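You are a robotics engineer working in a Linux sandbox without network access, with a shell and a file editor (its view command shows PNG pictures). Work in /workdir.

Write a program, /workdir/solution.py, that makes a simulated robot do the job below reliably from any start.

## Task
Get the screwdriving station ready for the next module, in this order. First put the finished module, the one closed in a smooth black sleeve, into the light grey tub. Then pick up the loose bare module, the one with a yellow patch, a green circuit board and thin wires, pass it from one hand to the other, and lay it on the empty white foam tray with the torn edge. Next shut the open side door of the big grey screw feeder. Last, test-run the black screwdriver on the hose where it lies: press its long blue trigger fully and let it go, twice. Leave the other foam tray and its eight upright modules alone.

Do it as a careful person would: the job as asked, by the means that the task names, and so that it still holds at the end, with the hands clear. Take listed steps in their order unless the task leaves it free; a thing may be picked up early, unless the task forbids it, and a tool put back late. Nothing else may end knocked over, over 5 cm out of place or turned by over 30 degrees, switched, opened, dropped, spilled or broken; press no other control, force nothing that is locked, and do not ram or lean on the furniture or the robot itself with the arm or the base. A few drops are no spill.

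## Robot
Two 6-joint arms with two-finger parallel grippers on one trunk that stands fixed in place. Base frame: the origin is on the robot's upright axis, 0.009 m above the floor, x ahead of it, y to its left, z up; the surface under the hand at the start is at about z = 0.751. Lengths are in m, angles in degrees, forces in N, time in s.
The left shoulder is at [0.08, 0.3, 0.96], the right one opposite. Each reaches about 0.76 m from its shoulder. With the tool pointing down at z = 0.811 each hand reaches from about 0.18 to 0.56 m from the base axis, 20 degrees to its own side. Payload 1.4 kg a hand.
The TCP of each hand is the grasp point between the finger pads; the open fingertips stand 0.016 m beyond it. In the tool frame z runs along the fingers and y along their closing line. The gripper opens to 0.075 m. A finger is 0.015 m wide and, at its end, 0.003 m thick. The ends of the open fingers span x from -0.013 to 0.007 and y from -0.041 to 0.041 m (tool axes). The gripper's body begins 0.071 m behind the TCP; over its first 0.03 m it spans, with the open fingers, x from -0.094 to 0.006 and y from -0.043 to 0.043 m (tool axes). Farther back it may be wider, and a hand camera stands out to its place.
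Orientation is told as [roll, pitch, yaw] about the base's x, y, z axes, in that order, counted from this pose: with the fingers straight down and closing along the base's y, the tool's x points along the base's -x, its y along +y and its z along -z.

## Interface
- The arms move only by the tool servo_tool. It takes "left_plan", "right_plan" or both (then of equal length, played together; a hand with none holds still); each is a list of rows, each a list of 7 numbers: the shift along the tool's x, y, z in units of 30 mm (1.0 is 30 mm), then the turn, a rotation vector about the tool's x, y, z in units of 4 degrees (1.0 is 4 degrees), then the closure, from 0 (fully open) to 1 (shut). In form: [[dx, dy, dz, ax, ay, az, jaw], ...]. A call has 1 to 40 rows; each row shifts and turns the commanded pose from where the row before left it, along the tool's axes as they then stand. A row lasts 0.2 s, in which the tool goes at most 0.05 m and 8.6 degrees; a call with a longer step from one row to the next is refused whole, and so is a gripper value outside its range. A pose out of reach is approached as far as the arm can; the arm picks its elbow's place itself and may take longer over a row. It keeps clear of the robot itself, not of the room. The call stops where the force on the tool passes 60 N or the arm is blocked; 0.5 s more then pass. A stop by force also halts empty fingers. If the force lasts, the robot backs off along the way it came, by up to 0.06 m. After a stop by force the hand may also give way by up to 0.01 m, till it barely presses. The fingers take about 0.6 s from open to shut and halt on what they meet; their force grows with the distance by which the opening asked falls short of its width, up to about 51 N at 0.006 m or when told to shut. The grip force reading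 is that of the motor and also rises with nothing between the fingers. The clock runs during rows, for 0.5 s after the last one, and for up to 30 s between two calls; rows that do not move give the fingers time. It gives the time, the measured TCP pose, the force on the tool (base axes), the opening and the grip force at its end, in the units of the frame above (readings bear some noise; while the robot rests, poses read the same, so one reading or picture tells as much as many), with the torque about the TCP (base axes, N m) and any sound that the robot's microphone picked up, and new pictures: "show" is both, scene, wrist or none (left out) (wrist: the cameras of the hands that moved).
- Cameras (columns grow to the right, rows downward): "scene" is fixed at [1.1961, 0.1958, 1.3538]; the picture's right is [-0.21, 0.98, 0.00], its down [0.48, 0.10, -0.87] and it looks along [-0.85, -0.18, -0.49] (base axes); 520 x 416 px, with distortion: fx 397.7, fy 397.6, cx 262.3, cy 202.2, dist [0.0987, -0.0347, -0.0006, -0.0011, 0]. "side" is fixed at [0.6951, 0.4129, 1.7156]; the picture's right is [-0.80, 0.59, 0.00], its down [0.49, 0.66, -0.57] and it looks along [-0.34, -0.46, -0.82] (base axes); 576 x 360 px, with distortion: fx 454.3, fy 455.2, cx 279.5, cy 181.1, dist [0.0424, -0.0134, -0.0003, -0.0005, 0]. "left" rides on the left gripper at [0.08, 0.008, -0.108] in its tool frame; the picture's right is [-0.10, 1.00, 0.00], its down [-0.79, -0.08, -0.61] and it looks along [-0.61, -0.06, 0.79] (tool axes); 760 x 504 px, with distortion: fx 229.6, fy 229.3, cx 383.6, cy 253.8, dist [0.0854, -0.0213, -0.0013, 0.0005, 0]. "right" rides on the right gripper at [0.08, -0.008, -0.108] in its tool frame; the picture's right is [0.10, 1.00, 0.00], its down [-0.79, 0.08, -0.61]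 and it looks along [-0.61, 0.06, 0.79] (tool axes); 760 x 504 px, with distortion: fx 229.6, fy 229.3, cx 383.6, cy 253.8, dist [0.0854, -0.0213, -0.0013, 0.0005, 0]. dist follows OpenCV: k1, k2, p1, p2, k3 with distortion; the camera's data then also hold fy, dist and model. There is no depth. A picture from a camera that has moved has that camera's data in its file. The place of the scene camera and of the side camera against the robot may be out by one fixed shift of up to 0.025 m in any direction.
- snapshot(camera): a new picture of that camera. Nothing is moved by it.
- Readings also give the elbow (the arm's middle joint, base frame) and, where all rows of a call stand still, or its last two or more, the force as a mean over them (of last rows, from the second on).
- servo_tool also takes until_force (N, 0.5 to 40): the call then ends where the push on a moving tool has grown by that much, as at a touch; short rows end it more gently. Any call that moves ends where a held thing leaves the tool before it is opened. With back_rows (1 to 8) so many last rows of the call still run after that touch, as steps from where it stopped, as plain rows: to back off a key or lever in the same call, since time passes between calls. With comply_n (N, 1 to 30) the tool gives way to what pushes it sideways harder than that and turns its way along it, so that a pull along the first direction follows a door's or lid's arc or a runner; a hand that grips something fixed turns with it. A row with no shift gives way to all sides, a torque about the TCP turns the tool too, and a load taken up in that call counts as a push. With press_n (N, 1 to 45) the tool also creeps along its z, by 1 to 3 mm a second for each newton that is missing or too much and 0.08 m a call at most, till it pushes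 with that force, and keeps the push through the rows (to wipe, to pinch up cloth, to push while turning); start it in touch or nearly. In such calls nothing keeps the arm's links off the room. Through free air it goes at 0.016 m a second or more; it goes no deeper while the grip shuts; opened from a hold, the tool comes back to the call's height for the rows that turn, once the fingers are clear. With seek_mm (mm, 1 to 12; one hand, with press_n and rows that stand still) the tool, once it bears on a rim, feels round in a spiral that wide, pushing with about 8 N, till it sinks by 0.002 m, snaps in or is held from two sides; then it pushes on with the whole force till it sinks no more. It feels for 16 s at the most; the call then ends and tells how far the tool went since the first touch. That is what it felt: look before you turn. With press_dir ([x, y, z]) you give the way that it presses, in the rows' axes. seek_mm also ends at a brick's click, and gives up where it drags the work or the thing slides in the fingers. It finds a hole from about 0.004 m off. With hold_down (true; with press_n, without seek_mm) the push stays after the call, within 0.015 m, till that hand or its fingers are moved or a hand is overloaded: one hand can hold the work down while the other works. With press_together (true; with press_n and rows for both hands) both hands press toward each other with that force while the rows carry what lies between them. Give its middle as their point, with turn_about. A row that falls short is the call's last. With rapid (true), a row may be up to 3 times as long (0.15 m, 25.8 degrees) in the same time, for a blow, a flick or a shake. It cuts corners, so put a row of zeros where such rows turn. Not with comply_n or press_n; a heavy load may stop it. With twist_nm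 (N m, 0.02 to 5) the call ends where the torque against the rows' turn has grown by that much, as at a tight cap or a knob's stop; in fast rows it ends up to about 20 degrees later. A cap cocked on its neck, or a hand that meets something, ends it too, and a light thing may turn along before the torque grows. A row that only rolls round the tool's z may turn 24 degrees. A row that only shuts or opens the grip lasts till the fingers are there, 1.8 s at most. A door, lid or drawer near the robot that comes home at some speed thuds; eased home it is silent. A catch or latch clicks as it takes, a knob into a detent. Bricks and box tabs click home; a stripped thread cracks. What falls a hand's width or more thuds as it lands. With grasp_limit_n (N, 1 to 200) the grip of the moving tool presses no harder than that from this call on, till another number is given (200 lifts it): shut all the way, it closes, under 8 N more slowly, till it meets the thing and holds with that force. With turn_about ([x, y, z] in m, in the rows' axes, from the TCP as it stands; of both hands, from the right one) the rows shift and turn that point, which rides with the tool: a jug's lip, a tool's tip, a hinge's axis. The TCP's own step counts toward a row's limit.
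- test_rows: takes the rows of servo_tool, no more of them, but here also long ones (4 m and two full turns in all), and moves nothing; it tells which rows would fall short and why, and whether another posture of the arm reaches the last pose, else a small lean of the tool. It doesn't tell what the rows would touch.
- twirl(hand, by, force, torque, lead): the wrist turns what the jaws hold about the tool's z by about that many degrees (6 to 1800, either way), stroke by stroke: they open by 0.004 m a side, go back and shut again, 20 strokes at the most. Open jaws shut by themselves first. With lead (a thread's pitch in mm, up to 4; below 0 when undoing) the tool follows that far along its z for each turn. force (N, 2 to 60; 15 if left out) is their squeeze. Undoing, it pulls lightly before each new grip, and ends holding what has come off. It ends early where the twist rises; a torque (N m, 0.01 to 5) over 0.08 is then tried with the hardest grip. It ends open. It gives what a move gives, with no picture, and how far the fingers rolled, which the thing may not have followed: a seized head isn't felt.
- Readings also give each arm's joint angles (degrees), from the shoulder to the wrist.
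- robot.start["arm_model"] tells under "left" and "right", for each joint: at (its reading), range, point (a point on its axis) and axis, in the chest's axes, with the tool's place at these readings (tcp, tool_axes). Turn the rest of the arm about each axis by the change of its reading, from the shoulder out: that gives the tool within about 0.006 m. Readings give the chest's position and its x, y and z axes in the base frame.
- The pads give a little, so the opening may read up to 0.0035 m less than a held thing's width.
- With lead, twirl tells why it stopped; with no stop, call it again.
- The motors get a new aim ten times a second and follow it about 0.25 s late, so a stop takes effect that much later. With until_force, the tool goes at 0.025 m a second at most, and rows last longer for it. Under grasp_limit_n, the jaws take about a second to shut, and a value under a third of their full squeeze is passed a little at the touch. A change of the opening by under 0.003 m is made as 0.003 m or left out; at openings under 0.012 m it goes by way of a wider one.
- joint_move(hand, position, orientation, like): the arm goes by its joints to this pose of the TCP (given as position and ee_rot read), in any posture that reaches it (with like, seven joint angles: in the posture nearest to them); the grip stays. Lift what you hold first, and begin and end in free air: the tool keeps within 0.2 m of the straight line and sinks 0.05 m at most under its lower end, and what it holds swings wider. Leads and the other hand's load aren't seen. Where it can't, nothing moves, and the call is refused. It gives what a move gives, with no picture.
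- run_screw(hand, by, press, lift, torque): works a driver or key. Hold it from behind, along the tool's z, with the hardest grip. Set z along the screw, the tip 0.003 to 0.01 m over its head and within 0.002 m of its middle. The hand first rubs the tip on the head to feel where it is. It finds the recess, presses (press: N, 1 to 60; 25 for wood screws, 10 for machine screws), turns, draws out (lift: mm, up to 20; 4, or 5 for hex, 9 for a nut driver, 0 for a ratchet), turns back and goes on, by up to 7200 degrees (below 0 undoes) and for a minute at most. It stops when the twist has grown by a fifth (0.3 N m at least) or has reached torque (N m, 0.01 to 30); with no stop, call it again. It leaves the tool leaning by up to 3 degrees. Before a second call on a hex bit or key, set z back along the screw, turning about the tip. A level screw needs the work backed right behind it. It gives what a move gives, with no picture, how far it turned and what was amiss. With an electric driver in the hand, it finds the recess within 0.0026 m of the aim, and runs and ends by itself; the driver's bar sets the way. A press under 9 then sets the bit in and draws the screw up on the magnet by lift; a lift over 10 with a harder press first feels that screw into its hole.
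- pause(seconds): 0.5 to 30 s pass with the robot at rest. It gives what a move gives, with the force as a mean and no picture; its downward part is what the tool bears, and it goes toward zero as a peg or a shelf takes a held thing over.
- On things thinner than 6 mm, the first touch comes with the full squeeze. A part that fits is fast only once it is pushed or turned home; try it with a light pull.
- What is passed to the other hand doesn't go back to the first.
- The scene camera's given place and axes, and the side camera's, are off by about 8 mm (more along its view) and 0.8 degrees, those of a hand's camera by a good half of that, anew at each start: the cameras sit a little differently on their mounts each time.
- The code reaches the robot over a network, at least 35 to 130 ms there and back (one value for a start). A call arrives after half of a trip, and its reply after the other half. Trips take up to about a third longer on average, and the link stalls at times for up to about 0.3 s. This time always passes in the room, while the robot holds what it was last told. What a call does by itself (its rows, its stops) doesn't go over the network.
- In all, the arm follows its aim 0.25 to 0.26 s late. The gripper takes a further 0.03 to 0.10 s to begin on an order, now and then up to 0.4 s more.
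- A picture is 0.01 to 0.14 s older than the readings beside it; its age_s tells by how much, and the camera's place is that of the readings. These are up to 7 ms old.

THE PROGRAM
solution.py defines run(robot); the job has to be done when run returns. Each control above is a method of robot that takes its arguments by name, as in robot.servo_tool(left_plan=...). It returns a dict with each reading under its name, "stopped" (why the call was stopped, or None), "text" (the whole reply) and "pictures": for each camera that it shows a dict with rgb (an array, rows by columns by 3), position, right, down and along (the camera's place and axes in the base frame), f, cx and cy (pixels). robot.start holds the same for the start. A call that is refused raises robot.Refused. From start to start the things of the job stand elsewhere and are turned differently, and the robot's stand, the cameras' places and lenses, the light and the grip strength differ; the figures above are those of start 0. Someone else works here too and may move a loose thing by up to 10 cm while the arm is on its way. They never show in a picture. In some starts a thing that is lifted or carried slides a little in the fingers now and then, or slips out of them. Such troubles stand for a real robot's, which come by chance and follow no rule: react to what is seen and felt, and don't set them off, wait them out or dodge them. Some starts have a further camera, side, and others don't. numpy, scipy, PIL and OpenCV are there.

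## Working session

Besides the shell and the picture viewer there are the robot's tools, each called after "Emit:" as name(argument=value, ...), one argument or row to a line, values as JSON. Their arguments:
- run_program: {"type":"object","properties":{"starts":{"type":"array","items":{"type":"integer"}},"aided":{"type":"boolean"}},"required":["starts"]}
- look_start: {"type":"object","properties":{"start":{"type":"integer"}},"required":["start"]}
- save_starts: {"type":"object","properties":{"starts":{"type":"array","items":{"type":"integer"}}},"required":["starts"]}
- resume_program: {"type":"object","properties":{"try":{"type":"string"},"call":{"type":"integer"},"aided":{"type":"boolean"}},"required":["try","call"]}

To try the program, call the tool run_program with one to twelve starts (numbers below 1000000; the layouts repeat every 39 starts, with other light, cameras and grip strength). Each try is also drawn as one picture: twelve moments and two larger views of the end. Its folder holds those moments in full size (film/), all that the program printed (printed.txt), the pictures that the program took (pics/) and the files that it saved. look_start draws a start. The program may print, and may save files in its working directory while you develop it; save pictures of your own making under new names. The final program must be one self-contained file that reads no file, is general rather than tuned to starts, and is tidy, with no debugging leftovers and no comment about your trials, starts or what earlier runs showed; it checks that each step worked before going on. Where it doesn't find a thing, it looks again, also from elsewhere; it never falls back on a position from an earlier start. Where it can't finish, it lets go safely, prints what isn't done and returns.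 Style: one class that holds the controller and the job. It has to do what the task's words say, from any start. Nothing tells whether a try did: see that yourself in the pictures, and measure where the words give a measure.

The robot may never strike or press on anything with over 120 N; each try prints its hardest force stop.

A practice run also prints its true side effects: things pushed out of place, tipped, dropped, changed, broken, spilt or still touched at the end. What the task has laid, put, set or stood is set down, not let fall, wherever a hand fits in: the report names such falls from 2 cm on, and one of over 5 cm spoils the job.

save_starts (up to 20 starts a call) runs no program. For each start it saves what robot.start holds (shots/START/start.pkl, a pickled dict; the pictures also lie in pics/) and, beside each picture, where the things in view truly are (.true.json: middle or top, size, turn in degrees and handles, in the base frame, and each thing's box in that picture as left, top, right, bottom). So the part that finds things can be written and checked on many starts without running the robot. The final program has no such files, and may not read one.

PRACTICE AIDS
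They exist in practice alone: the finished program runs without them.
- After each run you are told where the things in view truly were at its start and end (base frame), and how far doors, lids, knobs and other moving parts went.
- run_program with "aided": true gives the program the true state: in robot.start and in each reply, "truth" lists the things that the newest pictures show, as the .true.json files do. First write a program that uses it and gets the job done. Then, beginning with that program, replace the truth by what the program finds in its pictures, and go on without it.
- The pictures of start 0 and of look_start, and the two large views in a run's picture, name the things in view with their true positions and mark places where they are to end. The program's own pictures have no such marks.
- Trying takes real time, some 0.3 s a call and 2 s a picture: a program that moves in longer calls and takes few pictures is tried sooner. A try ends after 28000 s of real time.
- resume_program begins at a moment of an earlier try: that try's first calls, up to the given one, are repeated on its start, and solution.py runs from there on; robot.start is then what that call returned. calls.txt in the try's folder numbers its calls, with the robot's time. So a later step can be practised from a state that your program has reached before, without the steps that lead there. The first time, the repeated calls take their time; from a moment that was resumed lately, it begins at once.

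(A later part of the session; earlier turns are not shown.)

View /workdir/v/side.png

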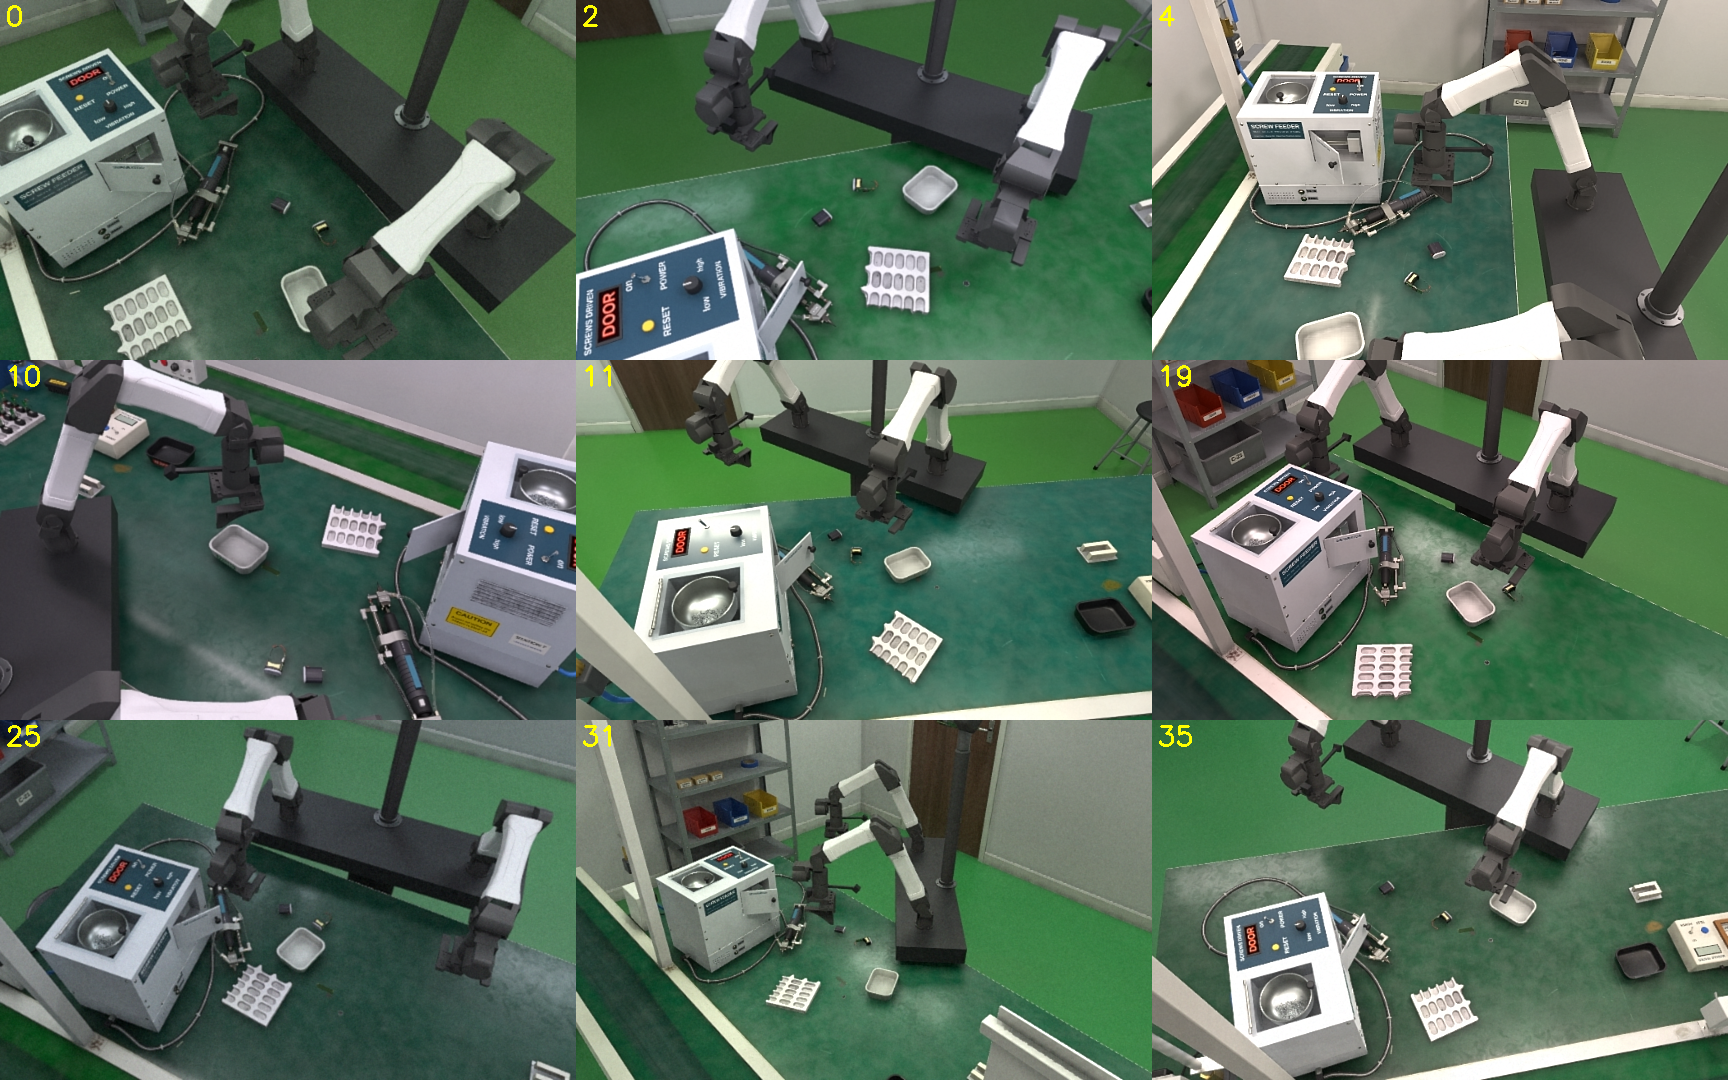

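View /workdir/v/right.png

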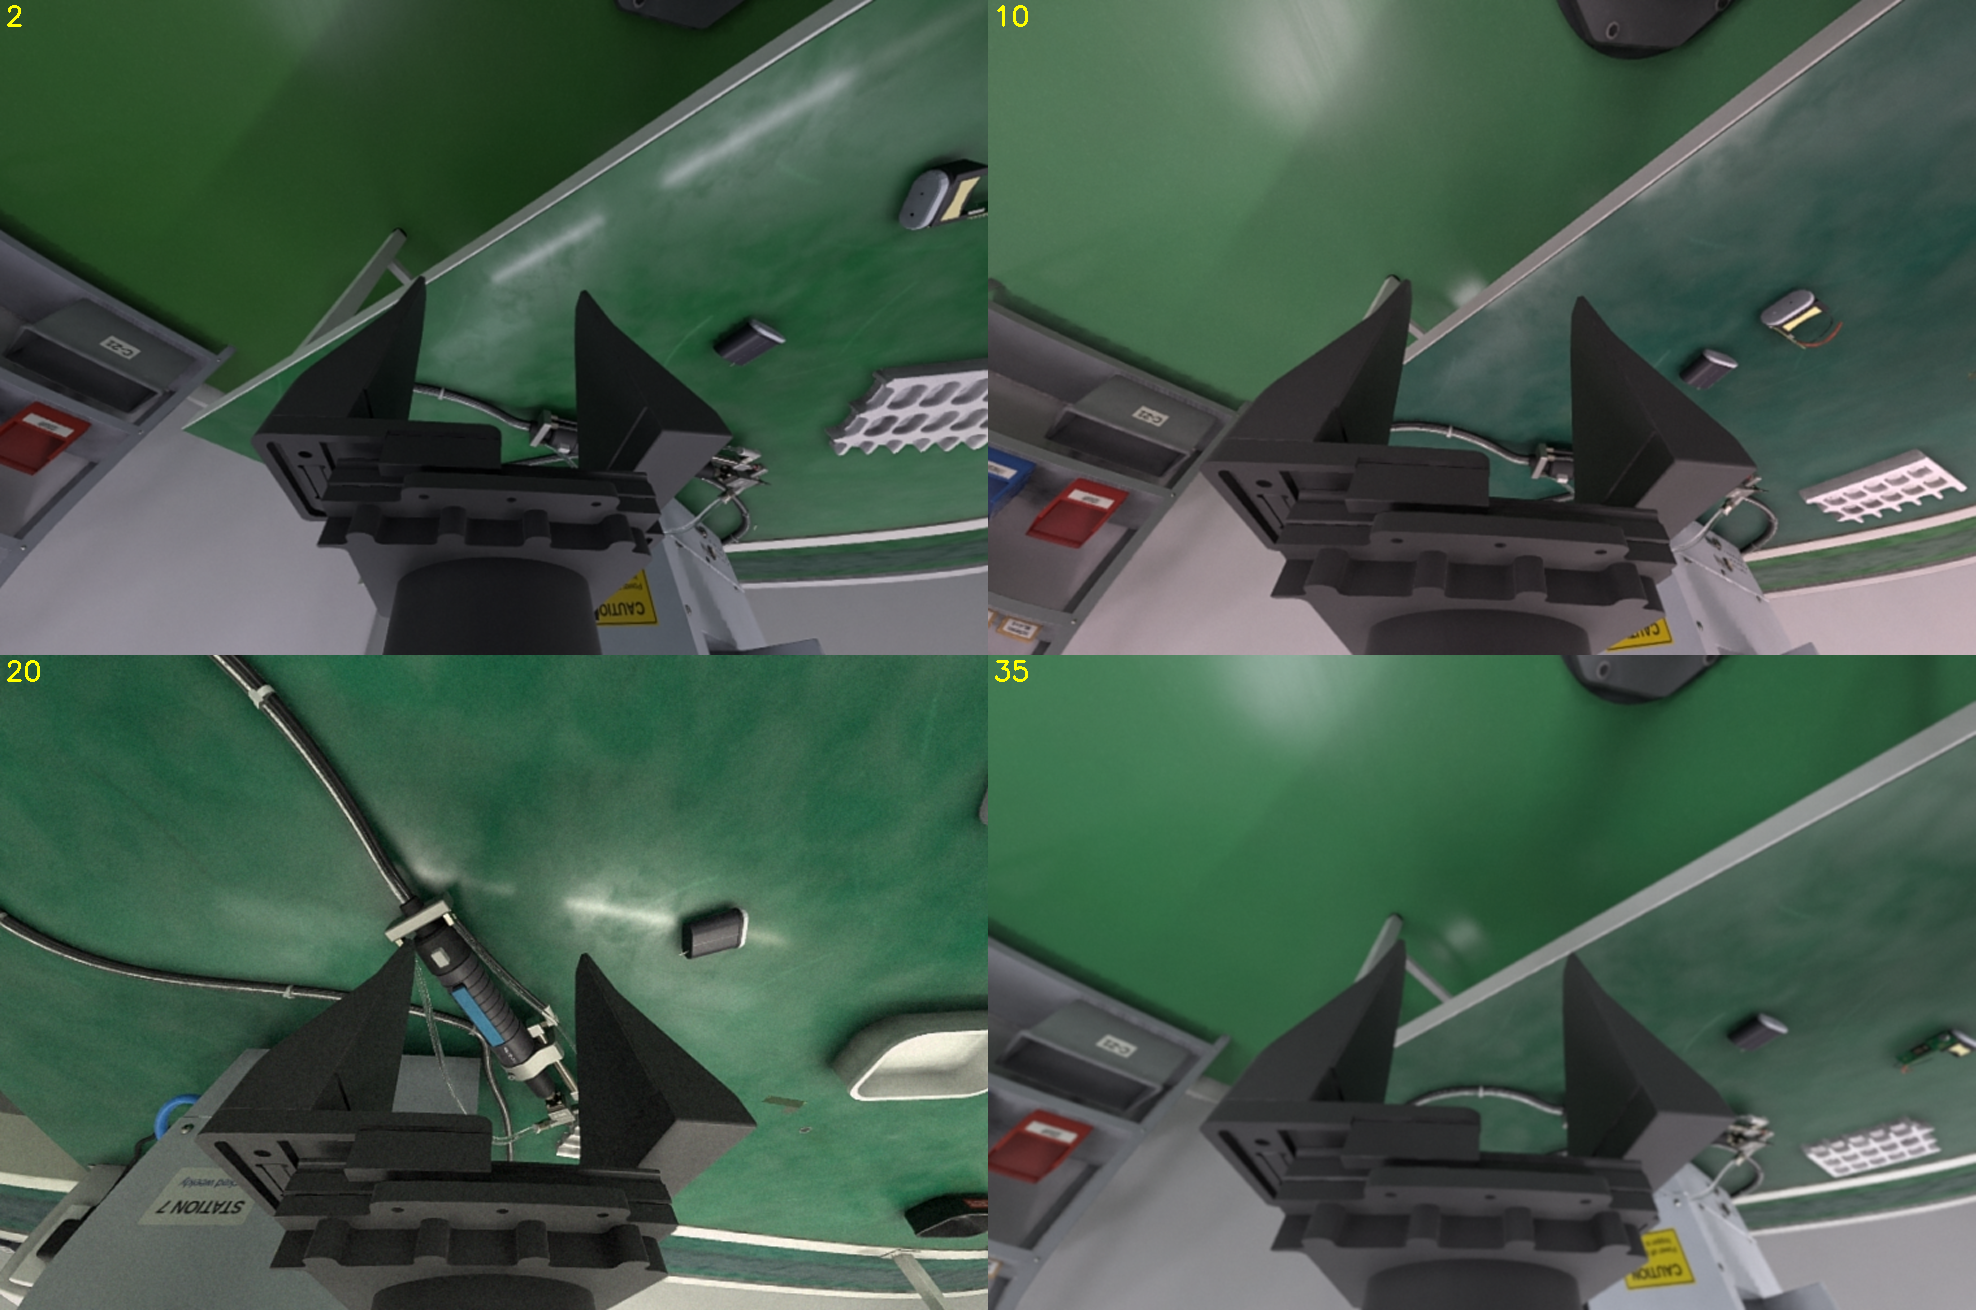

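```bash
cd /workdir; cat > c1.py <<'E'
import pickle,json,cv2,numpy as np
from scipy.optimize import least_squares
from scipy.spatial.transform import Rotation as Ro
np.set_printoptions(precision=3,suppress=True,linewidth=200)
def proj(p,X,R=None,t=None):
    if R is None: R=np.array([p['right'],p['down'],p['along']]).T; t=np.array(p['position'])
    Xc=(np.atleast_2d(X)-t)@R
    K=np.array([[p['f'],0,p['cx']],[0,p['fy'],p['cy']],[0,0,1]])
    return cv2.projectPoints(Xc,np.zeros(3),np.zeros(3),K,np.array(p['dist'],float))[0][:,0]
small=['sleeved module','screwdriver trigger','screwdriver direction switch','tape strip','round sticker','feeder power switch','vibration dial','counter reset button']
if __name__=='__main__':
  for n in range(0,14):
    s=pickle.load(open(f'shots/{n}/start.pkl','rb'))
    for c in ['left','right','scene']:
        p=s['pictures'][c]
        out=[]
        for t in json.load(open(f'shots/{n}/pics/000_{c}.true.json'))['things']:
            if t['name'] in small and 'box' in t:
                b=t['box']; m=np.array([(b[0]+b[2])/2,(b[1]+b[3])/2])
                out.append((t['name'][:6],m.round().tolist(),(proj(p,t['centre'])[0]-m).round(1).tolist()))
        print(n,c,out[:4])
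  for n in range(4):
    s=pickle.load(open(f'shots/{n}/start.pkl','rb'))
    print(s['chest position'],s['arm_model']['left']['at'],s['arm_model']['left']['point'],s['arm_model']['left']['tcp'],[ (s['pictures'][c]['f'],s['pictures'][c]['cx'],s['pictures'][c]['dist']) for c in ['left']])
E
python3 c1.py
```

```text
0 left [('sleeve', [36.0, 164.0], [-47.1, -22.6]), ('screwd', [-20.0, 270.0], [-58.2, -19.7]), ('round ', [360.0, 294.0], [-14.0, 6.1])]
0 right [('sleeve', [620.0, 214.0], [-9.9, 2.7]), ('screwd', [431.0, 244.0], [-0.8, -8.1]), ('tape s', [662.0, 335.0], [-24.4, -7.0]), ('round ', [676.0, 355.0], [-27.7, -8.4])]
0 scene [('sleeve', [234.0, 235.0], [8.3, -2.3]), ('screwd', [158.0, 232.0], [12.5, -2.3]), ('tape s', [301.0, 302.0], [8.3, -5.5]), ('round ', [330.0, 326.0], [7.5, -6.6])]
1 left [('tape s', [217.0, 288.0], [11.8, 11.3])]
1 right [('sleeve', [540.0, 220.0], [-5.9, 4.7]), ('screwd', [374.0, 283.0], [-4.9, -1.4]), ('screwd', [346.0, 245.0], [-5.3, -6.3]), ('tape s', [596.0, 335.0], [-11.5, 3.0])]
1 scene [('sleeve', [240.0, 260.0], [-5.7, 7.8]), ('screwd', [162.0, 244.0], [-6.0, 8.2]), ('round ', [294.0, 374.0], [-7.7, 9.7]), ('tape s', [276.0, 342.0], [-7.5, 9.5])]
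2 left [('sleeve', [78.0, 280.0], [1.3, 0.5]), ('screwd', [119.0, 380.0], [-4.8, 1.5]), ('round ', [382.0, 246.0], [0.3, 1.1]), ('tape s', [329.0, 250.0], [-10.3, 7.1])]
2 right [('sleeve', [576.0, 264.0], [-17.9, 8.2]), ('screwd', [433.0, 345.0], [-3.6, 12.1])]
2 scene [('sleeve', [306.0, 283.0], [0.1, -8.2])]
3 left [('tape s', [246.0, 288.0], [13.3, 7.3])]
3 right [('sleeve', [558.0, 215.0], [-3.5, 23.3]), ('screwd', [404.0, 294.0], [-3.8, 8.0]), ('screwd', [375.0, 266.0], [-1.1, 2.1]), ('round ', [652.0, 328.0], [-17.1, 29.3])]
3 scene [('sleeve', [230.0, 238.0], [-3.4, 7.5]), ('screwd', [155.0, 239.0], [-2.9, 8.3]), ('round ', [338.0, 312.0], [-0.6, 9.6]), ('tape s', [308.0, 292.0], [-1.4, 9.5])]
4 left [('sleeve', [-37.0, 244.0], [-19.6, -0.8])]
4 right [('sleeve', [496.0, 214.0], [-3.7, 4.3]), ('screwd', [326.0, 292.0], [4.5, -5.9]), ('screwd', [278.0, 250.0], [15.7, -4.2]), ('tape s', [580.0, 332.0], [-0.9, 2.1])]
4 scene [('sleeve', [331.0, 281.0], [-9.9, 5.5]), ('screwd', [272.0, 244.0], [-7.9, 6.2]), ('vibrat', [198.0, 134.0], [-8.2, 7.4])]
5 left [('tape s', [212.0, 314.0], [13.2, -2.0])]
5 right [('sleeve', [510.0, 190.0], [0.2, -1.7]), ('screwd', [340.0, 267.0], [-1.4, -1.3]), ('screwd', [299.0, 226.0], [0.8, -4.4]), ('round ', [615.0, 338.0], [3.5, -0.8])]
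5 scene [('sleeve', [252.0, 265.0], [-9.4, 14.0]), ('screwd', [182.0, 244.0], [-8.2, 13.2]), ('round ', [252.0, 340.0], [-9.6, 19.4]), ('vibrat', [106.0, 147.0], [-11.0, 11.3])]
6 left [('sleeve', [125.0, 235.0], [-16.1, 2.2]), ('screwd', [47.0, 312.0], [-33.4, 5.6]), ('screwd', [-12.0, 290.0], [-31.9, -1.5]), ('tape s', [343.0, 308.0], [-8.4, 12.4])]
6 right [('sleeve', [638.0, 238.0], [-1.9, -0.9]), ('tape s', [670.0, 343.0], [2.1, -2.3]), ('round ', [677.0, 361.0], [7.2, -2.1])]
6 scene [('sleeve', [246.0, 270.0], [0.2, 1.6]), ('screwd', [164.0, 266.0], [2.6, 1.5]), ('tape s', [324.0, 342.0], [-1.0, 0.3]), ('round ', [356.0, 369.0], [-0.1, 0.1])]
7 left [('tape s', [234.0, 283.0], [7.7, 1.4])]
7 right [('sleeve', [568.0, 214.0], [-18.9, 8.5]), ('screwd', [391.0, 286.0], [-5.2, 1.9]), ('screwd', [362.0, 251.0], [-3.4, -0.5]), ('round ', [648.0, 348.0], [-15.8, 5.2])]
7 scene [('sleeve', [230.0, 269.0], [0.8, 12.3]), ('screwd', [156.0, 251.0], [0.9, 12.3]), ('round ', [263.0, 348.0], [1.0, 13.6]), ('tape s', [254.0, 327.0], [-0.9, 13.7])]
8 left [('tape s', [250.0, 274.0], [5.2, 14.6])]
8 right [('sleeve', [571.0, 212.0], [-16.7, 22.9]), ('screwd', [406.0, 298.0], [-9.9, 7.1]), ('screwd', [376.0, 270.0], [-7.6, 1.2]), ('round ', [684.0, 330.0], [-31.0, 25.5])]
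8 scene [('sleeve', [312.0, 241.0], [-7.7, 4.0]), ('vibrat', [246.0, 156.0], [-5.0, 5.0])]
9 left [('sleeve', [-33.0, 212.0], [-34.6, -33.0]), ('tape s', [241.0, 302.0], [-4.7, -11.1])]
9 right [('sleeve', [532.0, 236.0], [-12.9, -1.7]), ('screwd', [370.0, 300.0], [-3.3, 0.3]), ('screwd', [340.0, 268.0], [-5.1, -1.3]), ('round ', [628.0, 366.0], [-13.9, -11.4])]
9 scene [('sleeve', [279.0, 268.0], [3.6, 4.6]), ('screwd', [205.0, 242.0], [4.1, 4.7]), ('round ', [290.0, 390.0], [5.0, 8.4]), ('tape s', [284.0, 356.0], [4.3, 7.1])]
10 left [('sleeve', [91.0, 312.0], [28.2, -15.6]), ('screwd', [128.0, 412.0], [28.1, -27.6]), ('screwd', [86.0, 412.0], [32.1, -28.4])]
10 right [('sleeve', [554.0, 284.0], [-13.8, 2.5]), ('tape s', [777.0, 282.0], [-15.9, 2.1]), ('screwd', [442.0, 368.0], [-5.6, -2.1])]
10 scene [('sleeve', [233.0, 258.0], [-0.9, 7.1]), ('screwd', [156.0, 246.0], [0.3, 6.3]), ('round ', [302.0, 339.0], [-1.8, 7.8]), ('tape s', [278.0, 318.0], [0.9, 7.6])]
11 left [('sleeve', [234.0, 246.0], [0.5, -2.1]), ('round ', [584.0, 208.0], [-13.0, 5.3]), ('screwd', [189.0, 360.0], [-4.3, -6.5])]
11 right [('sleeve', [790.0, 249.0], [-36.6, 11.1]), ('screwd', [642.0, 368.0], [-33.6, -6.2]), ('screwd', [602.0, 357.0], [-29.0, -6.9])]
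11 scene [('sleeve', [262.0, 258.0], [1.7, 1.4]), ('screwd', [190.0, 244.0], [1.6, 1.9]), ('round ', [334.0, 338.0], [3.4, 1.0])]
12 left []
12 right [('sleeve', [470.0, 220.0], [10.2, -8.0]), ('screwd', [306.0, 274.0], [9.9, 2.2]), ('screwd', [272.0, 232.0], [5.8, 0.7]), ('tape s', [542.0, 338.0], [15.9, -8.3])]
12 scene [('sleeve', [232.0, 278.0], [6.8, 4.2]), ('screwd', [155.0, 260.0], [6.8, 4.1]), ('round ', [268.0, 362.0], [6.4, 8.8]), ('tape s', [249.0, 336.0], [12.7, 9.5])]
13 left [('round ', [236.0, 308.0], [1.3, 1.5]), ('tape s', [176.0, 282.0], [-2.0, 6.6])]
13 right [('sleeve', [488.0, 204.0], [-7.4, 6.1]), ('screwd', [322.0, 263.0], [-6.1, 5.8]), ('screwd', [286.0, 222.0], [-8.5, 0.3]), ('round ', [581.0, 346.0], [-9.3, 4.0])]
13 scene [('sleeve', [208.0, 252.0], [2.2, 6.2]), ('screwd', [123.0, 251.0], [3.8, 5.2]), ('round ', [304.0, 350.0], [3.8, 6.6]), ('vibrat', [16.0, 163.0], [6.6, 7.2])]
[0.0001, -0.0, 0.9599] [0.27, 26.74, 0.0, 93.24, 60.07, 90.4, -0.25] [[0.06, 0.3, -0.0409], [0.08, 0.2999, 0.0], [0.08, 0.2999, 0.0], [0.1988, 0.2993, 0.2358], [0.441, 0.2982, 0.1653], [0.4804, 0.2981, 0.0913], [0.4409, 0.2985, 0.056]] [0.3968, 0.2998, -0.0749] [(229.6, 383.6, array([ 0.085, -0.021, -0.001,  0.001,  0.   ]))]
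[-0.0, 0.0001, 0.9599] [0.2, 26.59, 0.0, 92.42, 62.08, 90.43, -0.26] [[0.06, 0.3, -0.0409], [0.08, 0.2999, 0.0], [0.08, 0.2999, 0.0], [0.1982, 0.2995, 0.2361], [0.4415, 0.2986, 0.1697], [0.4796, 0.2985, 0.095], [0.4394, 0.2989, 0.0604]] [0.393, 0.3003, -0.0697] [(229.6, 383.6, array([ 0.085, -0.021, -0.001,  0.001,  0.   ]))]
[0.0001, -0.0001, 0.9599] [0.27, 26.69, 0.0, 93.4, 59.91, 90.34, -0.27] [[0.06, 0.3, -0.0409], [0.08, 0.2999, 0.0], [0.08, 0.2999, 0.0], [0.1986, 0.2993, 0.2359], [0.4406, 0.2982, 0.165], [0.4801, 0.298, 0.091], [0.4406, 0.2984, 0.0557]] [0.3967, 0.2996, -0.0753] [(229.6, 383.6, array([ 0.085, -0.021, -0.001,  0.001,  0.   ]))]
[-0.0001, -0.0002, 0.9599] [0.28, 26.7, 0.0, 93.28, 60.1, 90.29, -0.26] [[0.06, 0.3, -0.0409], [0.08, 0.2999, 0.0], [0.08, 0.2999, 0.0], [0.1986, 0.2993, 0.2358], [0.4408, 0.2981, 0.1654], [0.4802, 0.2979, 0.0914], [0.4407, 0.2983, 0.0561]] [0.3965, 0.2994, -0.0748] [(229.6, 383.6, array([ 0.085, -0.021, -0.001,  0.001,  0.   ]))]
```

```bash
mkdir -p /workdir/dev; cd /workdir/dev; cat > base.py <<'E'
import numpy as np, cv2, pickle, time
from scipy.spatial.transform import Rotation as Ro
np.set_printoptions(precision=4,suppress=True,linewidth=200)
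R0=np.diag([-1.,1.,-1.])
def rot(v): return Ro.from_rotvec(v).as_matrix()
def rv(R): return Ro.from_matrix(R).as_rotvec()
def rpy(r): return Ro.from_euler('xyz',r,degrees=True).as_matrix()@R0
def pose(p,R):
    T=np.eye(4);T[:3,:3]=R;T[:3,3]=p;return T
def ori(yaw=0,tilt=0,roll=0):
    # heading yaw, fingers tilted forward by tilt, rolled about own z
    return rot([0,0,np.radians(yaw)])@rot([0,-np.radians(tilt),0])@rot([0,0,np.radians(roll)])@R0
SG={'left':1,'right':-1}
LO=np.radians([-148,-88,2,-88,2,-118]);HI=np.radians([173,118,175,88,178,118])
L1=0.264;L2=0.25225;OFF=np.radians(13.76);L3=0.074;WT=np.array([0.044,0,0.1662]);ZS=0.96
def frames(hand,q):
    s=SG[hand]
    Rz=rot([0,0,-s*q[0]]);b=np.array([0.06,0.3*s,ZS])
    d=lambda a: Rz@np.array([np.sin(a),0,np.cos(a)])
    sh=b+Rz[:,0]*0.02; el=sh+L1*d(q[1]); wp=el+L2*d(q[1]+q[2]-OFF); a=q[1]+q[2]+q[3]; w=wp+L3*d(a)
    R4=Rz@rot([0,a,0]); R5=R4@rot([-s*(q[4]-np.pi/2),0,0]); R6=R5@rot([0,0,-s*q[5]])
    return dict(b=b,sh=sh,el=el,wp=wp,w=w,Rz=Rz,R4=R4,R5=R5,R6=R6,T=pose(w+R6@WT,R6))
def fk(hand,q): return frames(hand,q)['T']
def ik(hand,T):
    s=SG[hand];R=T[:3,:3];w=T[:3,3]-R@WT-np.array([0.06,0.3*s,ZS])
    az=np.arctan2(w[1],w[0]);Rl=rot([0,0,-az])@R
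    a,b,c=Ro.from_matrix(Rl).as_euler('YXZ'); a%=2*np.pi
    r=np.hypot(w[0],w[1])-0.02-L3*np.sin(a);z=w[2]-L3*np.cos(a)
    cs=(r*r+z*z-L1*L1-L2*L2)/(2*L1*L2)
    if abs(cs)>1: return None
    e=np.arccos(cs);q1=np.arctan2(r,z)-np.arctan2(L2*np.sin(e),L1+L2*np.cos(e));q2=e+OFF
    q=np.array([-s*az,q1,q2,a-q1-q2,np.pi/2-s*b,-s*c])
    return q if np.all(q>LO)&np.all(q<HI) else None
def qof(r,hand): return np.radians(np.delete(r[hand+'_joint angles'],2))
def Tof(r,hand): return pose(r[hand+'_position'],rpy(r[hand+'_ee_rot']))
class Dev:
    def __init__(s,robot):
        s.robot=robot;s.r=robot.start;s.log=[]
        s.cmd={h:Tof(s.r,h) for h in SG};s.jaw={h:0. for h in SG}
        s.rec('start',s.r)
    def rec(s,tag,r):
        s.r=r if 'left_position' in r else s.r
        s.log.append((tag,dict(r),{h:s.cmd[h].copy() for h in SG}))
    def save(s):
        for t,r,c in s.log:
            if r.get('pictures'):
                r['pictures']={k:{a:(cv2.imencode('.png',b[:,:,::-1])[1] if a=='rgb' else b) for a,b in p.items()} for k,p in r['pictures'].items()}
        pickle.dump(s.log,open('log.pkl','wb'))
    def T(s,h): return Tof(s.r,h)
    def rows(s,h,Ts,jaw):
        out=[];A=s.cmd[h]
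        for B in Ts:
            out.append([*(A[:3,:3].T@(B[:3,3]-A[:3,3])/0.03),*(np.degrees(rv(A[:3,:3].T@B[:3,:3]))/4),jaw]);A=B
        return [[float(x) for x in r] for r in out]
    def go(s,h,T,jaw=None,step=0.04,turn=8,still=0,tag='',joint=False,show=None,**kw):
        A=s.cmd[h]
        if jaw is not None: s.jaw[h]=jaw
        if joint:
            qa,qb=ik(h,A),ik(h,T)
            if qb is None: print('no ik',tag);return
            for n in range(1,60):
                Ts=[fk(h,qa+(qb-qa)*k/n) for k in range(1,n+1)]
                rr=np.array(s.rows(h,Ts,0))
                if np.linalg.norm(rr[:,:3],axis=1).max()*.03<=step and np.linalg.norm(rr[:,3:6],axis=1).max()*4<=turn: break
        else:
            w=rv(A[:3,:3].T@T[:3,:3]);d=T[:3,3]-A[:3,3]
            n=max(1,int(np.ceil(max(np.linalg.norm(d)/step,np.degrees(np.linalg.norm(w))/turn))))
            Ts=[pose(A[:3,3]+d*k/n,A[:3,:3]@rot(w*k/n)) for k in range(1,n+1)]
        Ts+=[Ts[-1]]*still
        while Ts:
            part,Ts=Ts[:40],Ts[40:]
            k=dict(kw)
            if show and not Ts: k['show']=show
            r=s.robot.servo_tool(**{h+'_plan':s.rows(h,part,s.jaw[h])},**k)
            s.cmd[h]=part[-1];s.rec(tag,r)
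        M=s.T(h)
        print(tag,h,'t',r['clock'],'pos',M[:3,3],'err',((M[:3,3]-T[:3,3])*1000).round(1),np.degrees(rv(M[:3,:3]@T[:3,:3].T)).round(1),'F',r[h+'_force'],'w',r[h+'_width'],r[h+'_grip_force'],r['stopped'])
        return r
E
cat > e1.py <<'E'
def run(robot):
    d=Dev(robot)
    try:
        h='left'
        T=d.cmd[h].copy()
        for i in range(3): d.go(h,T,tag='zero')
        print(d.r['text']); print(d.r.keys())
        T[2,3]+=0.08
        d.go(h,T,tag='up',show='wrist')
        for i in range(3): d.go(h,T,tag='zero')
        for i in range(6):
            T=T.copy();T[0,3]+=0.002; d.go(h,T,tag='x+2')
        for i in range(6):
            T=T.copy();T[0,3]-=0.002; d.go(h,T,tag='x-2')
        for i in range(6):
            T=T.copy();T[1,3]-=0.002; d.go(h,T,tag='y-2')
        for i in range(6):
            T=T.copy();T[1,3]+=0.002; d.go(h,T,tag='y+2')
        for i in range(6):
            T=T.copy();T[2,3]-=0.002; d.go(h,T,tag='z-2')
        for i in range(6):
            T=T.copy();T[2,3]+=0.002; d.go(h,T,tag='z+2')
        for p,o in [([.35,.2,1.0],(-30,25,0)),([.4,.1,1.05],(-40,35,0)),([.5,.15,1.0],(-30,35,0)),([.45,.1,.95],(-40,20,-40)),([.33,.09,.9],(-35,0,0)),([.32,.08,.82],(-35,0,0)),([.31,.11,.81],(-35,0,80)),([.29,.07,.81],(-35,0,-80)),([.33,.09,.9],(-35,0,0)),([.35,.3,.95],(0,0,0))]:
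            d.go(h,pose(p,ori(*o)),tag='look',joint=True,show='both')
        print(d.r['text'])
        h='right'
        for p,o in [([.3,-.3,1.0],(0,15,0)),([.35,-.15,1.0],(30,25,0)),([.4,-.05,1.05],(40,35,0)),([.33,-.04,.85],(35,0,0)),([.26,.04,.81],(55,30,0)),([.25,.03,.83],(55,60,0)),([.3,-.1,.95],(35,10,0)),([.38,-.21,.9],(20,10,0)),([.3,-.3,.95],(0,0,0))]:
            d.go(h,pose(p,ori(*o)),tag='look',joint=True,show='both')
    finally: d.save()
E
cat base.py e1.py > ../solution.py; python3 -c "
from base import *
for n in range(3):
  s=pickle.load(open(f'../shots/{n}/start.pkl','rb'))
  for h in SG:
    T=Tof(s,h);q=qof(s,h);F=fk(h,q)
    print(F[:3,3]-T[:3,3],np.degrees(rv(F[:3,:3].T@T[:3,:3])),np.degrees(ik(h,T)-q))
    m=s['arm_model'][h]
    dq=np.random.randn(7)*.3;dq[2]=0
    M=np.eye(4)
    for p,a,t in zip(m['point'],m['axis'],dq):
        R=rot(np.array(a)*t);M=M@pose(p-R@p,R)
    M=M@pose(m['tcp'],np.array(m['tool_axes']).T);M[2,3]+=.96
    F=fk(h,q+np.delete(dq,2));print('   ',F[:3,3]-M[:3,3],np.degrees(rv(F[:3,:3].T@M[:3,:3])), ik(h,F))
for h,l in [('left',[([.35,.2,1.0],(-30,25,0)),([.4,.1,1.05],(-40,35,0)),([.5,.15,1.0],(-30,35,0)),([.45,.1,.95],(-40,20,-40)),([.33,.09,.9],(-35,0,0)),([.32,.08,.82],(-35,0,0)),([.31,.11,.81],(-35,0,80)),([.29,.07,.81],(-35,0,-80)),([.33,.09,.9],(-35,0,0)),([.35,.3,.95],(0,0,0))]),('right',[([.3,-.3,1.0],(0,15,0)),([.35,-.15,1.0],(30,25,0)),([.4,-.05,1.05],(40,35,0)),([.33,-.04,.85],(35,0,0)),([.26,.04,.81],(55,30,0)),([.25,.03,.83],(55,60,0)),([.3,-.1,.95],(35,10,0)),([.38,-.21,.9],(20,10,0)),([.3,-.3,.95],(0,0,0))])]:
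  for p,o in l:
    T=pose(p,ori(*o));q=ik(h,T);print(None if q is None else np.degrees(q).round(), (T@[.08,0,-.108,1])[:3])
"
```

```text
[ 0.     -0.0003  0.0004] [-0.     -0.0014 -0.1   ] [-0.0527  0.0185  0.0747 -0.095  -0.      0.0473]
    [ 0.0002 -0.0002  0.0002] [ 0.0361  0.0443 -0.0707] [ 0.6082  0.9817  1.7294  1.348   1.5579 -0.0529]
[-0.0003 -0.0001  0.0002] [-0.0042  0.0026  0.    ] [ 0.0132  0.0772 -0.0493 -0.0254 -0.004   0.0132]
    [-0.0002 -0.0001  0.0001] [-0.0121 -0.0462  0.0095] [ 0.5233  0.5005  1.9913  0.6051  1.0208 -0.0158]
[-0.     -0.0001  0.0002] [-0.0058 -0.0021 -0.0001] [-0.0083  0.0147  0.0352 -0.0521  0.0059 -0.0083]
    [ 0.0001 -0.0001 -0.    ] [-0.0319 -0.0033 -0.0422] [-0.6031  0.543   1.9927  0.418   2.2583 -0.0787]
[ 0.0001 -0.0001  0.0003] [-0.0021  0.0021  0.    ] [ 0.0145 -0.0056  0.0734 -0.0658 -0.002   0.0145]
    [-0.     -0.0001  0.0001] [-0.0419  0.0132 -0.0008] [-0.293   0.273   2.5584  0.8702  1.1359  0.4124]
[ 0.0002 -0.0003 -0.    ] [-0.    -0.001 -0.1  ] [-0.0509 -0.0409  0.0575 -0.0178 -0.      0.0491]
    [-0.     -0.0002 -0.    ] [-0.0227  0.0022 -0.0629] [0.1611 0.6268 1.9674 1.0953 1.9281 0.0863]
[ 0.0003 -0.      0.0003] [-0.0974  0.1016  0.0006] [-0.0363  0.0632  0.0078  0.0314 -0.0965 -0.0363]
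    [ 0.     -0.      0.0004] [-0.0124  0.0709 -0.0035] [0.1294 0.3448 1.4098 1.0701 1.5821 0.4866]
[ 18.  -6. 106.  55.  85. -11.] [0.2477 0.2591 1.0641]
[29.  6. 87. 53. 84. -9.] [0.3023 0.1819 1.0926]
[ 17.  21.  80.  45.  83. -11.] [0.3896 0.2137 1.0426]
[ 30.  25.  82.  54.  87. -49.] [0.4106 0.2002 1.0305]
[38. 27. 89. 64. 90.  3.] [0.2645 0.1359 1.008 ]
[ 40.  33. 100.  47.  90.   5.] [0.2545 0.1259 0.928 ]
[ 29.  23. 118.  39.  90.  74.] [0.2534 0.0534 0.918 ]
[ 52.  26. 113.  41.  90. -63.] [0.3238 0.1425 0.918 ]
[38. 27. 89. 64. 90.  3.] [0.2645 0.1359 1.008 ]
[-0. 14. 96. 70. 90. -0.] [0.27  0.3   1.058]
[  0. -11. 109.  67.  90.   0.] [ 0.1948 -0.3     1.0836]
[ 27.  -2. 102.  54.  89.  -3.] [ 0.2477 -0.2091  1.0641]
[36. 12. 80. 54. 88. -4.] [ 0.3023 -0.1319  1.0926]
[43. 37. 85. 58. 90.  8.] [ 0.2645 -0.0859  0.958 ]
[ 60.  22. 122.   6.  93.   4.] [ 0.1893 -0.061   0.8635]
[ 62.  14. 154. -48.  96.   4.] [ 0.1734 -0.0794  0.8147]
[ 40.   9. 100.  60.  91.   5.] [ 0.2201 -0.1559  1.0425]
[ 16.  16. 104.  50.  89.  -4.] [ 0.2883 -0.2434  0.9925]
[  0.   3. 108.  69.  90.   0.] [ 0.22  -0.3    1.058]
```

Emit:
run_program(
  starts=[0],
  aided=true,
)

```text
start 0: the program ran to its end; ended at 70 s after 62 calls; force stops 0; side effects: none; picture: runs/003_start0/film.png
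truly, at the start (base frame, m): sleeved module middle [0.335, -0.041, 0.759], turned -65.0 degrees; pass tub middle [0.429, 0.191, 0.769], turned -103.0 degrees; electronics module middle [0.298, 0.088, 0.759], turned 80.0 degrees; torn foam tray middle [0.722, 0.014, 0.758], turned 85.0 degrees; separator door middle [0.6, -0.159, 0.965], turned to 40.0 degrees (shut 0.0, open 110.0); screwdriver trigger middle [0.41, -0.209, 0.793], turned to -0.0 degrees (shut 0.0, open 3.0); screwdriver direction switch middle [0.358, -0.241, 0.79], slid to -0.004 (shut -0.004, open 0.004); screwdriver hose bundle middle [0.455, -0.317, 0.758]; clear screw tube middle [0.472, -0.21, 0.813]; auto-feed screwdriver middle [0.455, -0.162, 0.772], turned -145.0 degrees; tape strip middle [0.535, 0.16, 0.751], turned -95.0 degrees; round sticker middle [0.586, 0.221, 0.751], turned -25.0 degrees; feeder power switch middle [0.543, -0.335, 1.065], turned to 24.0 degrees (shut -24.0, open 24.0); vibration dial middle [0.574, -0.267, 1.059], turned to 0.0 degrees (shut -110.0, open 110.0); counter reset button middle [0.612, -0.327, 1.052], slid to -0.0 (shut 0.0, open 0.002); screw feeder middle [0.676, -0.32, 0.901], turned -178.0 degrees
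truly, at the end (base frame, m): sleeved module middle [0.335, -0.041, 0.759], turned -65.0 degrees; pass tub middle [0.429, 0.191, 0.769], turned -103.0 degrees; electronics module middle [0.298, 0.088, 0.759], turned 80.0 degrees; torn foam tray middle [0.722, 0.014, 0.758], turned 85.0 degrees; separator door middle [0.6, -0.159, 0.965], turned to 40.0 degrees (shut 0.0, open 110.0); screwdriver trigger middle [0.41, -0.209, 0.793], turned to -0.0 degrees (shut 0.0, open 3.0); screwdriver direction switch middle [0.358, -0.241, 0.79], slid to -0.004 (shut -0.004, open 0.004); clear screw tube middle [0.472, -0.21, 0.813]; feeder power switch middle [0.543, -0.335, 1.065], turned to 24.0 degrees (shut -24.0, open 24.0); auto-feed screwdriver middle [0.455, -0.162, 0.772], turned -145.0 degrees; screwdriver hose bundle middle [0.455, -0.317, 0.758]; vibration dial middle [0.574, -0.267, 1.059], turned to 0.0 degrees (shut -110.0, open 110.0); counter reset button middle [0.612, -0.327, 1.052], slid to -0.0 (shut 0.0, open 0.002); tape strip middle [0.535, 0.16, 0.751], turned -95.0 degrees; round sticker middle [0.586, 0.221, 0.751], turned -25.0 degrees; screw feeder middle [0.676, -0.32, 0.901], turned -178.0 degrees
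truly, parts that move: separator door turns from 0 (shut) to 110 (open) degrees: 40 at the start, 40 to 40 on the way, 40 at the end; screwdriver trigger turns from 0 (shut) to 3 (open) degrees: -0 at the start, -0 to -0 on the way, -0 at the end; screwdriver direction switch slides from -4 (shut) to 4 (open) mm: -4 at the start, -4 to -4 on the way, -4 at the end; feeder power switch turns from -24 (shut) to 24 (open) degrees: 24 at the start, 24 to 24 on the way, 24 at the end; vibration dial turns from -110 (shut) to 110 (open) degrees: 0 at the start, 0 to 0 on the way, 0 at the end; counter reset button slides from 0 (shut) to 2 (open) mm: -0 at the start, -0 to -0 on the way, -0 at the end; manual feed button slides from 0 (shut) to 2 (open) mm: -0 at the start, -0 to -0 on the way, -0 at the end; change bit button slides from 0 (shut) to 2 (open) mm: -0 at the start, -0 to -0 on the way, -0 at the end
[0.3332 0.089  0.904 ] err [ 3.2 -1.   4. ] [-0.9 -0.8 -0.2] F [-0.3, 0.9, 0.5] w 0.075 0.0 None
look left t 43.5 pos [0.3234 0.0807 0.825 ] err [3.4 0.7 5. ] [-0.8 -0.6 -0.2] F [1.7, 0.6, 2.6] w 0.075 0.2 None
look left t 46.3 pos [0.3085 0.1099 0.808 ] err [-1.5 -0.1 -2. ] [ 0.3  0.6 -0.6] F [3.7, -3.2, -0.9] w 0.075 0.0 None
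look left t 51.1 pos [0.2904 0.0709 0.8105] err [0.4 0.9 0.5] [-0.3 -0.2  0.4] F [-2.9, 3.7, 1.8] w 0.075 0.0 None
look left t 53.9 pos [0.328  0.0891 0.9009] err [-2.  -0.9  0.9] [-0.1 -0.1 -0.6] F [-0.5, -1.7, -0.7] w 0.075 0.1 None
look left t 55.7 pos [0.3514 0.2982 0.9487] err [ 1.4 -1.8 -1.3] [ 0.3 -0.1 -0.1] F [7.0, -1.3, 2.4] w 0.075 0.1 None
clock: 55.7
left_position: [0.3514, 0.2982, 0.9487]
left_ee_rot: [0.3, -0.1, -0.1]
left_force: [7.0, -1.3, 2.4]
left_torque: [-0.04, 0.02, -0.02]
left_width: 0.075
left_grip_force: 0.1
left_joint angles: [0.5, 14.1, 0.0, 95.8, 70.0, 90.3, 0.4]
left_elbow: [0.144, 0.2991, 1.2158]
right_position: [0.3086, -0.2969, 0.8852]
right_ee_rot: [0.5, -0.9, 0.6]
right_force: [0.6, 0.5, -0.6]
right_torque: [0.03, 0.03, 0.04]
right_width: 0.075
right_grip_force: 0.1
right_joint angles: [0.4, 7.7, 0.0, 118.3, 53.2, 89.5, -0.3]
right_elbow: [0.116, -0.3001, 1.222]
left joints allow a turn about the tool's z of: [120.0, -120.0]
chest position: [0.0001, -0.0, 0.9599]
chest axes: [[1.0, 0.0, 0.0], [0.0, 1.0, 0.0], [0.0, 0.0, 1.0]]
look right t 56.9 pos [ 0.2986 -0.2982  0.9963] err [-1.4  1.8 -3.7] [0.1 0.8 0.2] F [-1.4, 0.4, -3.3] w 0.075 0.0 None
look right t 58.5 pos [ 0.346  -0.152   1.0005] err [-4.  -2.   0.5] [-0.4  0.1 -0.7] F [-4.7, -2.7, -3.5] w 0.075 0.2 None
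look right t 60.0 pos [ 0.3997 -0.0525  1.0519] err [-0.3 -2.5  1.9] [-0.1 -0.2 -0.7] F [-5.9, -4.1, -4.7] w 0.075 0.1 None
look right t 61.8 pos [ 0.334  -0.0384  0.8554] err [4.  1.6 5.4] [ 1.1 -0.6 -0.2] F [4.4, 2.4, 1.7] w 0.075 0.1 None
look right t 63.4 pos [0.262  0.0403 0.807 ] err [ 2.   0.3 -3. ] [-0.4  0.4 -0.5] F [2.7, 2.4, 1.4] w 0.075 0.0 None
look right t 64.6 pos [0.2588 0.0395 0.8111] err [  8.8   9.5 -18.9] [-9.7  6.4 -0. ] F [2.6, 2.6, -2.9] w 0.075 0.1 None
look right t 67.0 pos [ 0.3178 -0.0686  0.9454] err [17.8 31.4 -4.6] [-8.5  6.1  0.5] F [-7.0, -5.8, -2.2] w 0.075 0.1 None
look right t 68.4 pos [ 0.3919 -0.1724  0.9141] err [11.9 37.6 14.1] [-7.7  5.6  2.1] F [-0.7, 4.2, 3.7] w 0.0745 0.0 None
look right t 69.8 pos [ 0.3242 -0.2661  0.9753] err [24.2 33.9 25.3] [-8.4  6.   0.4] F [3.2, 0.7, -0.5] w 0.075 0.0 None
```

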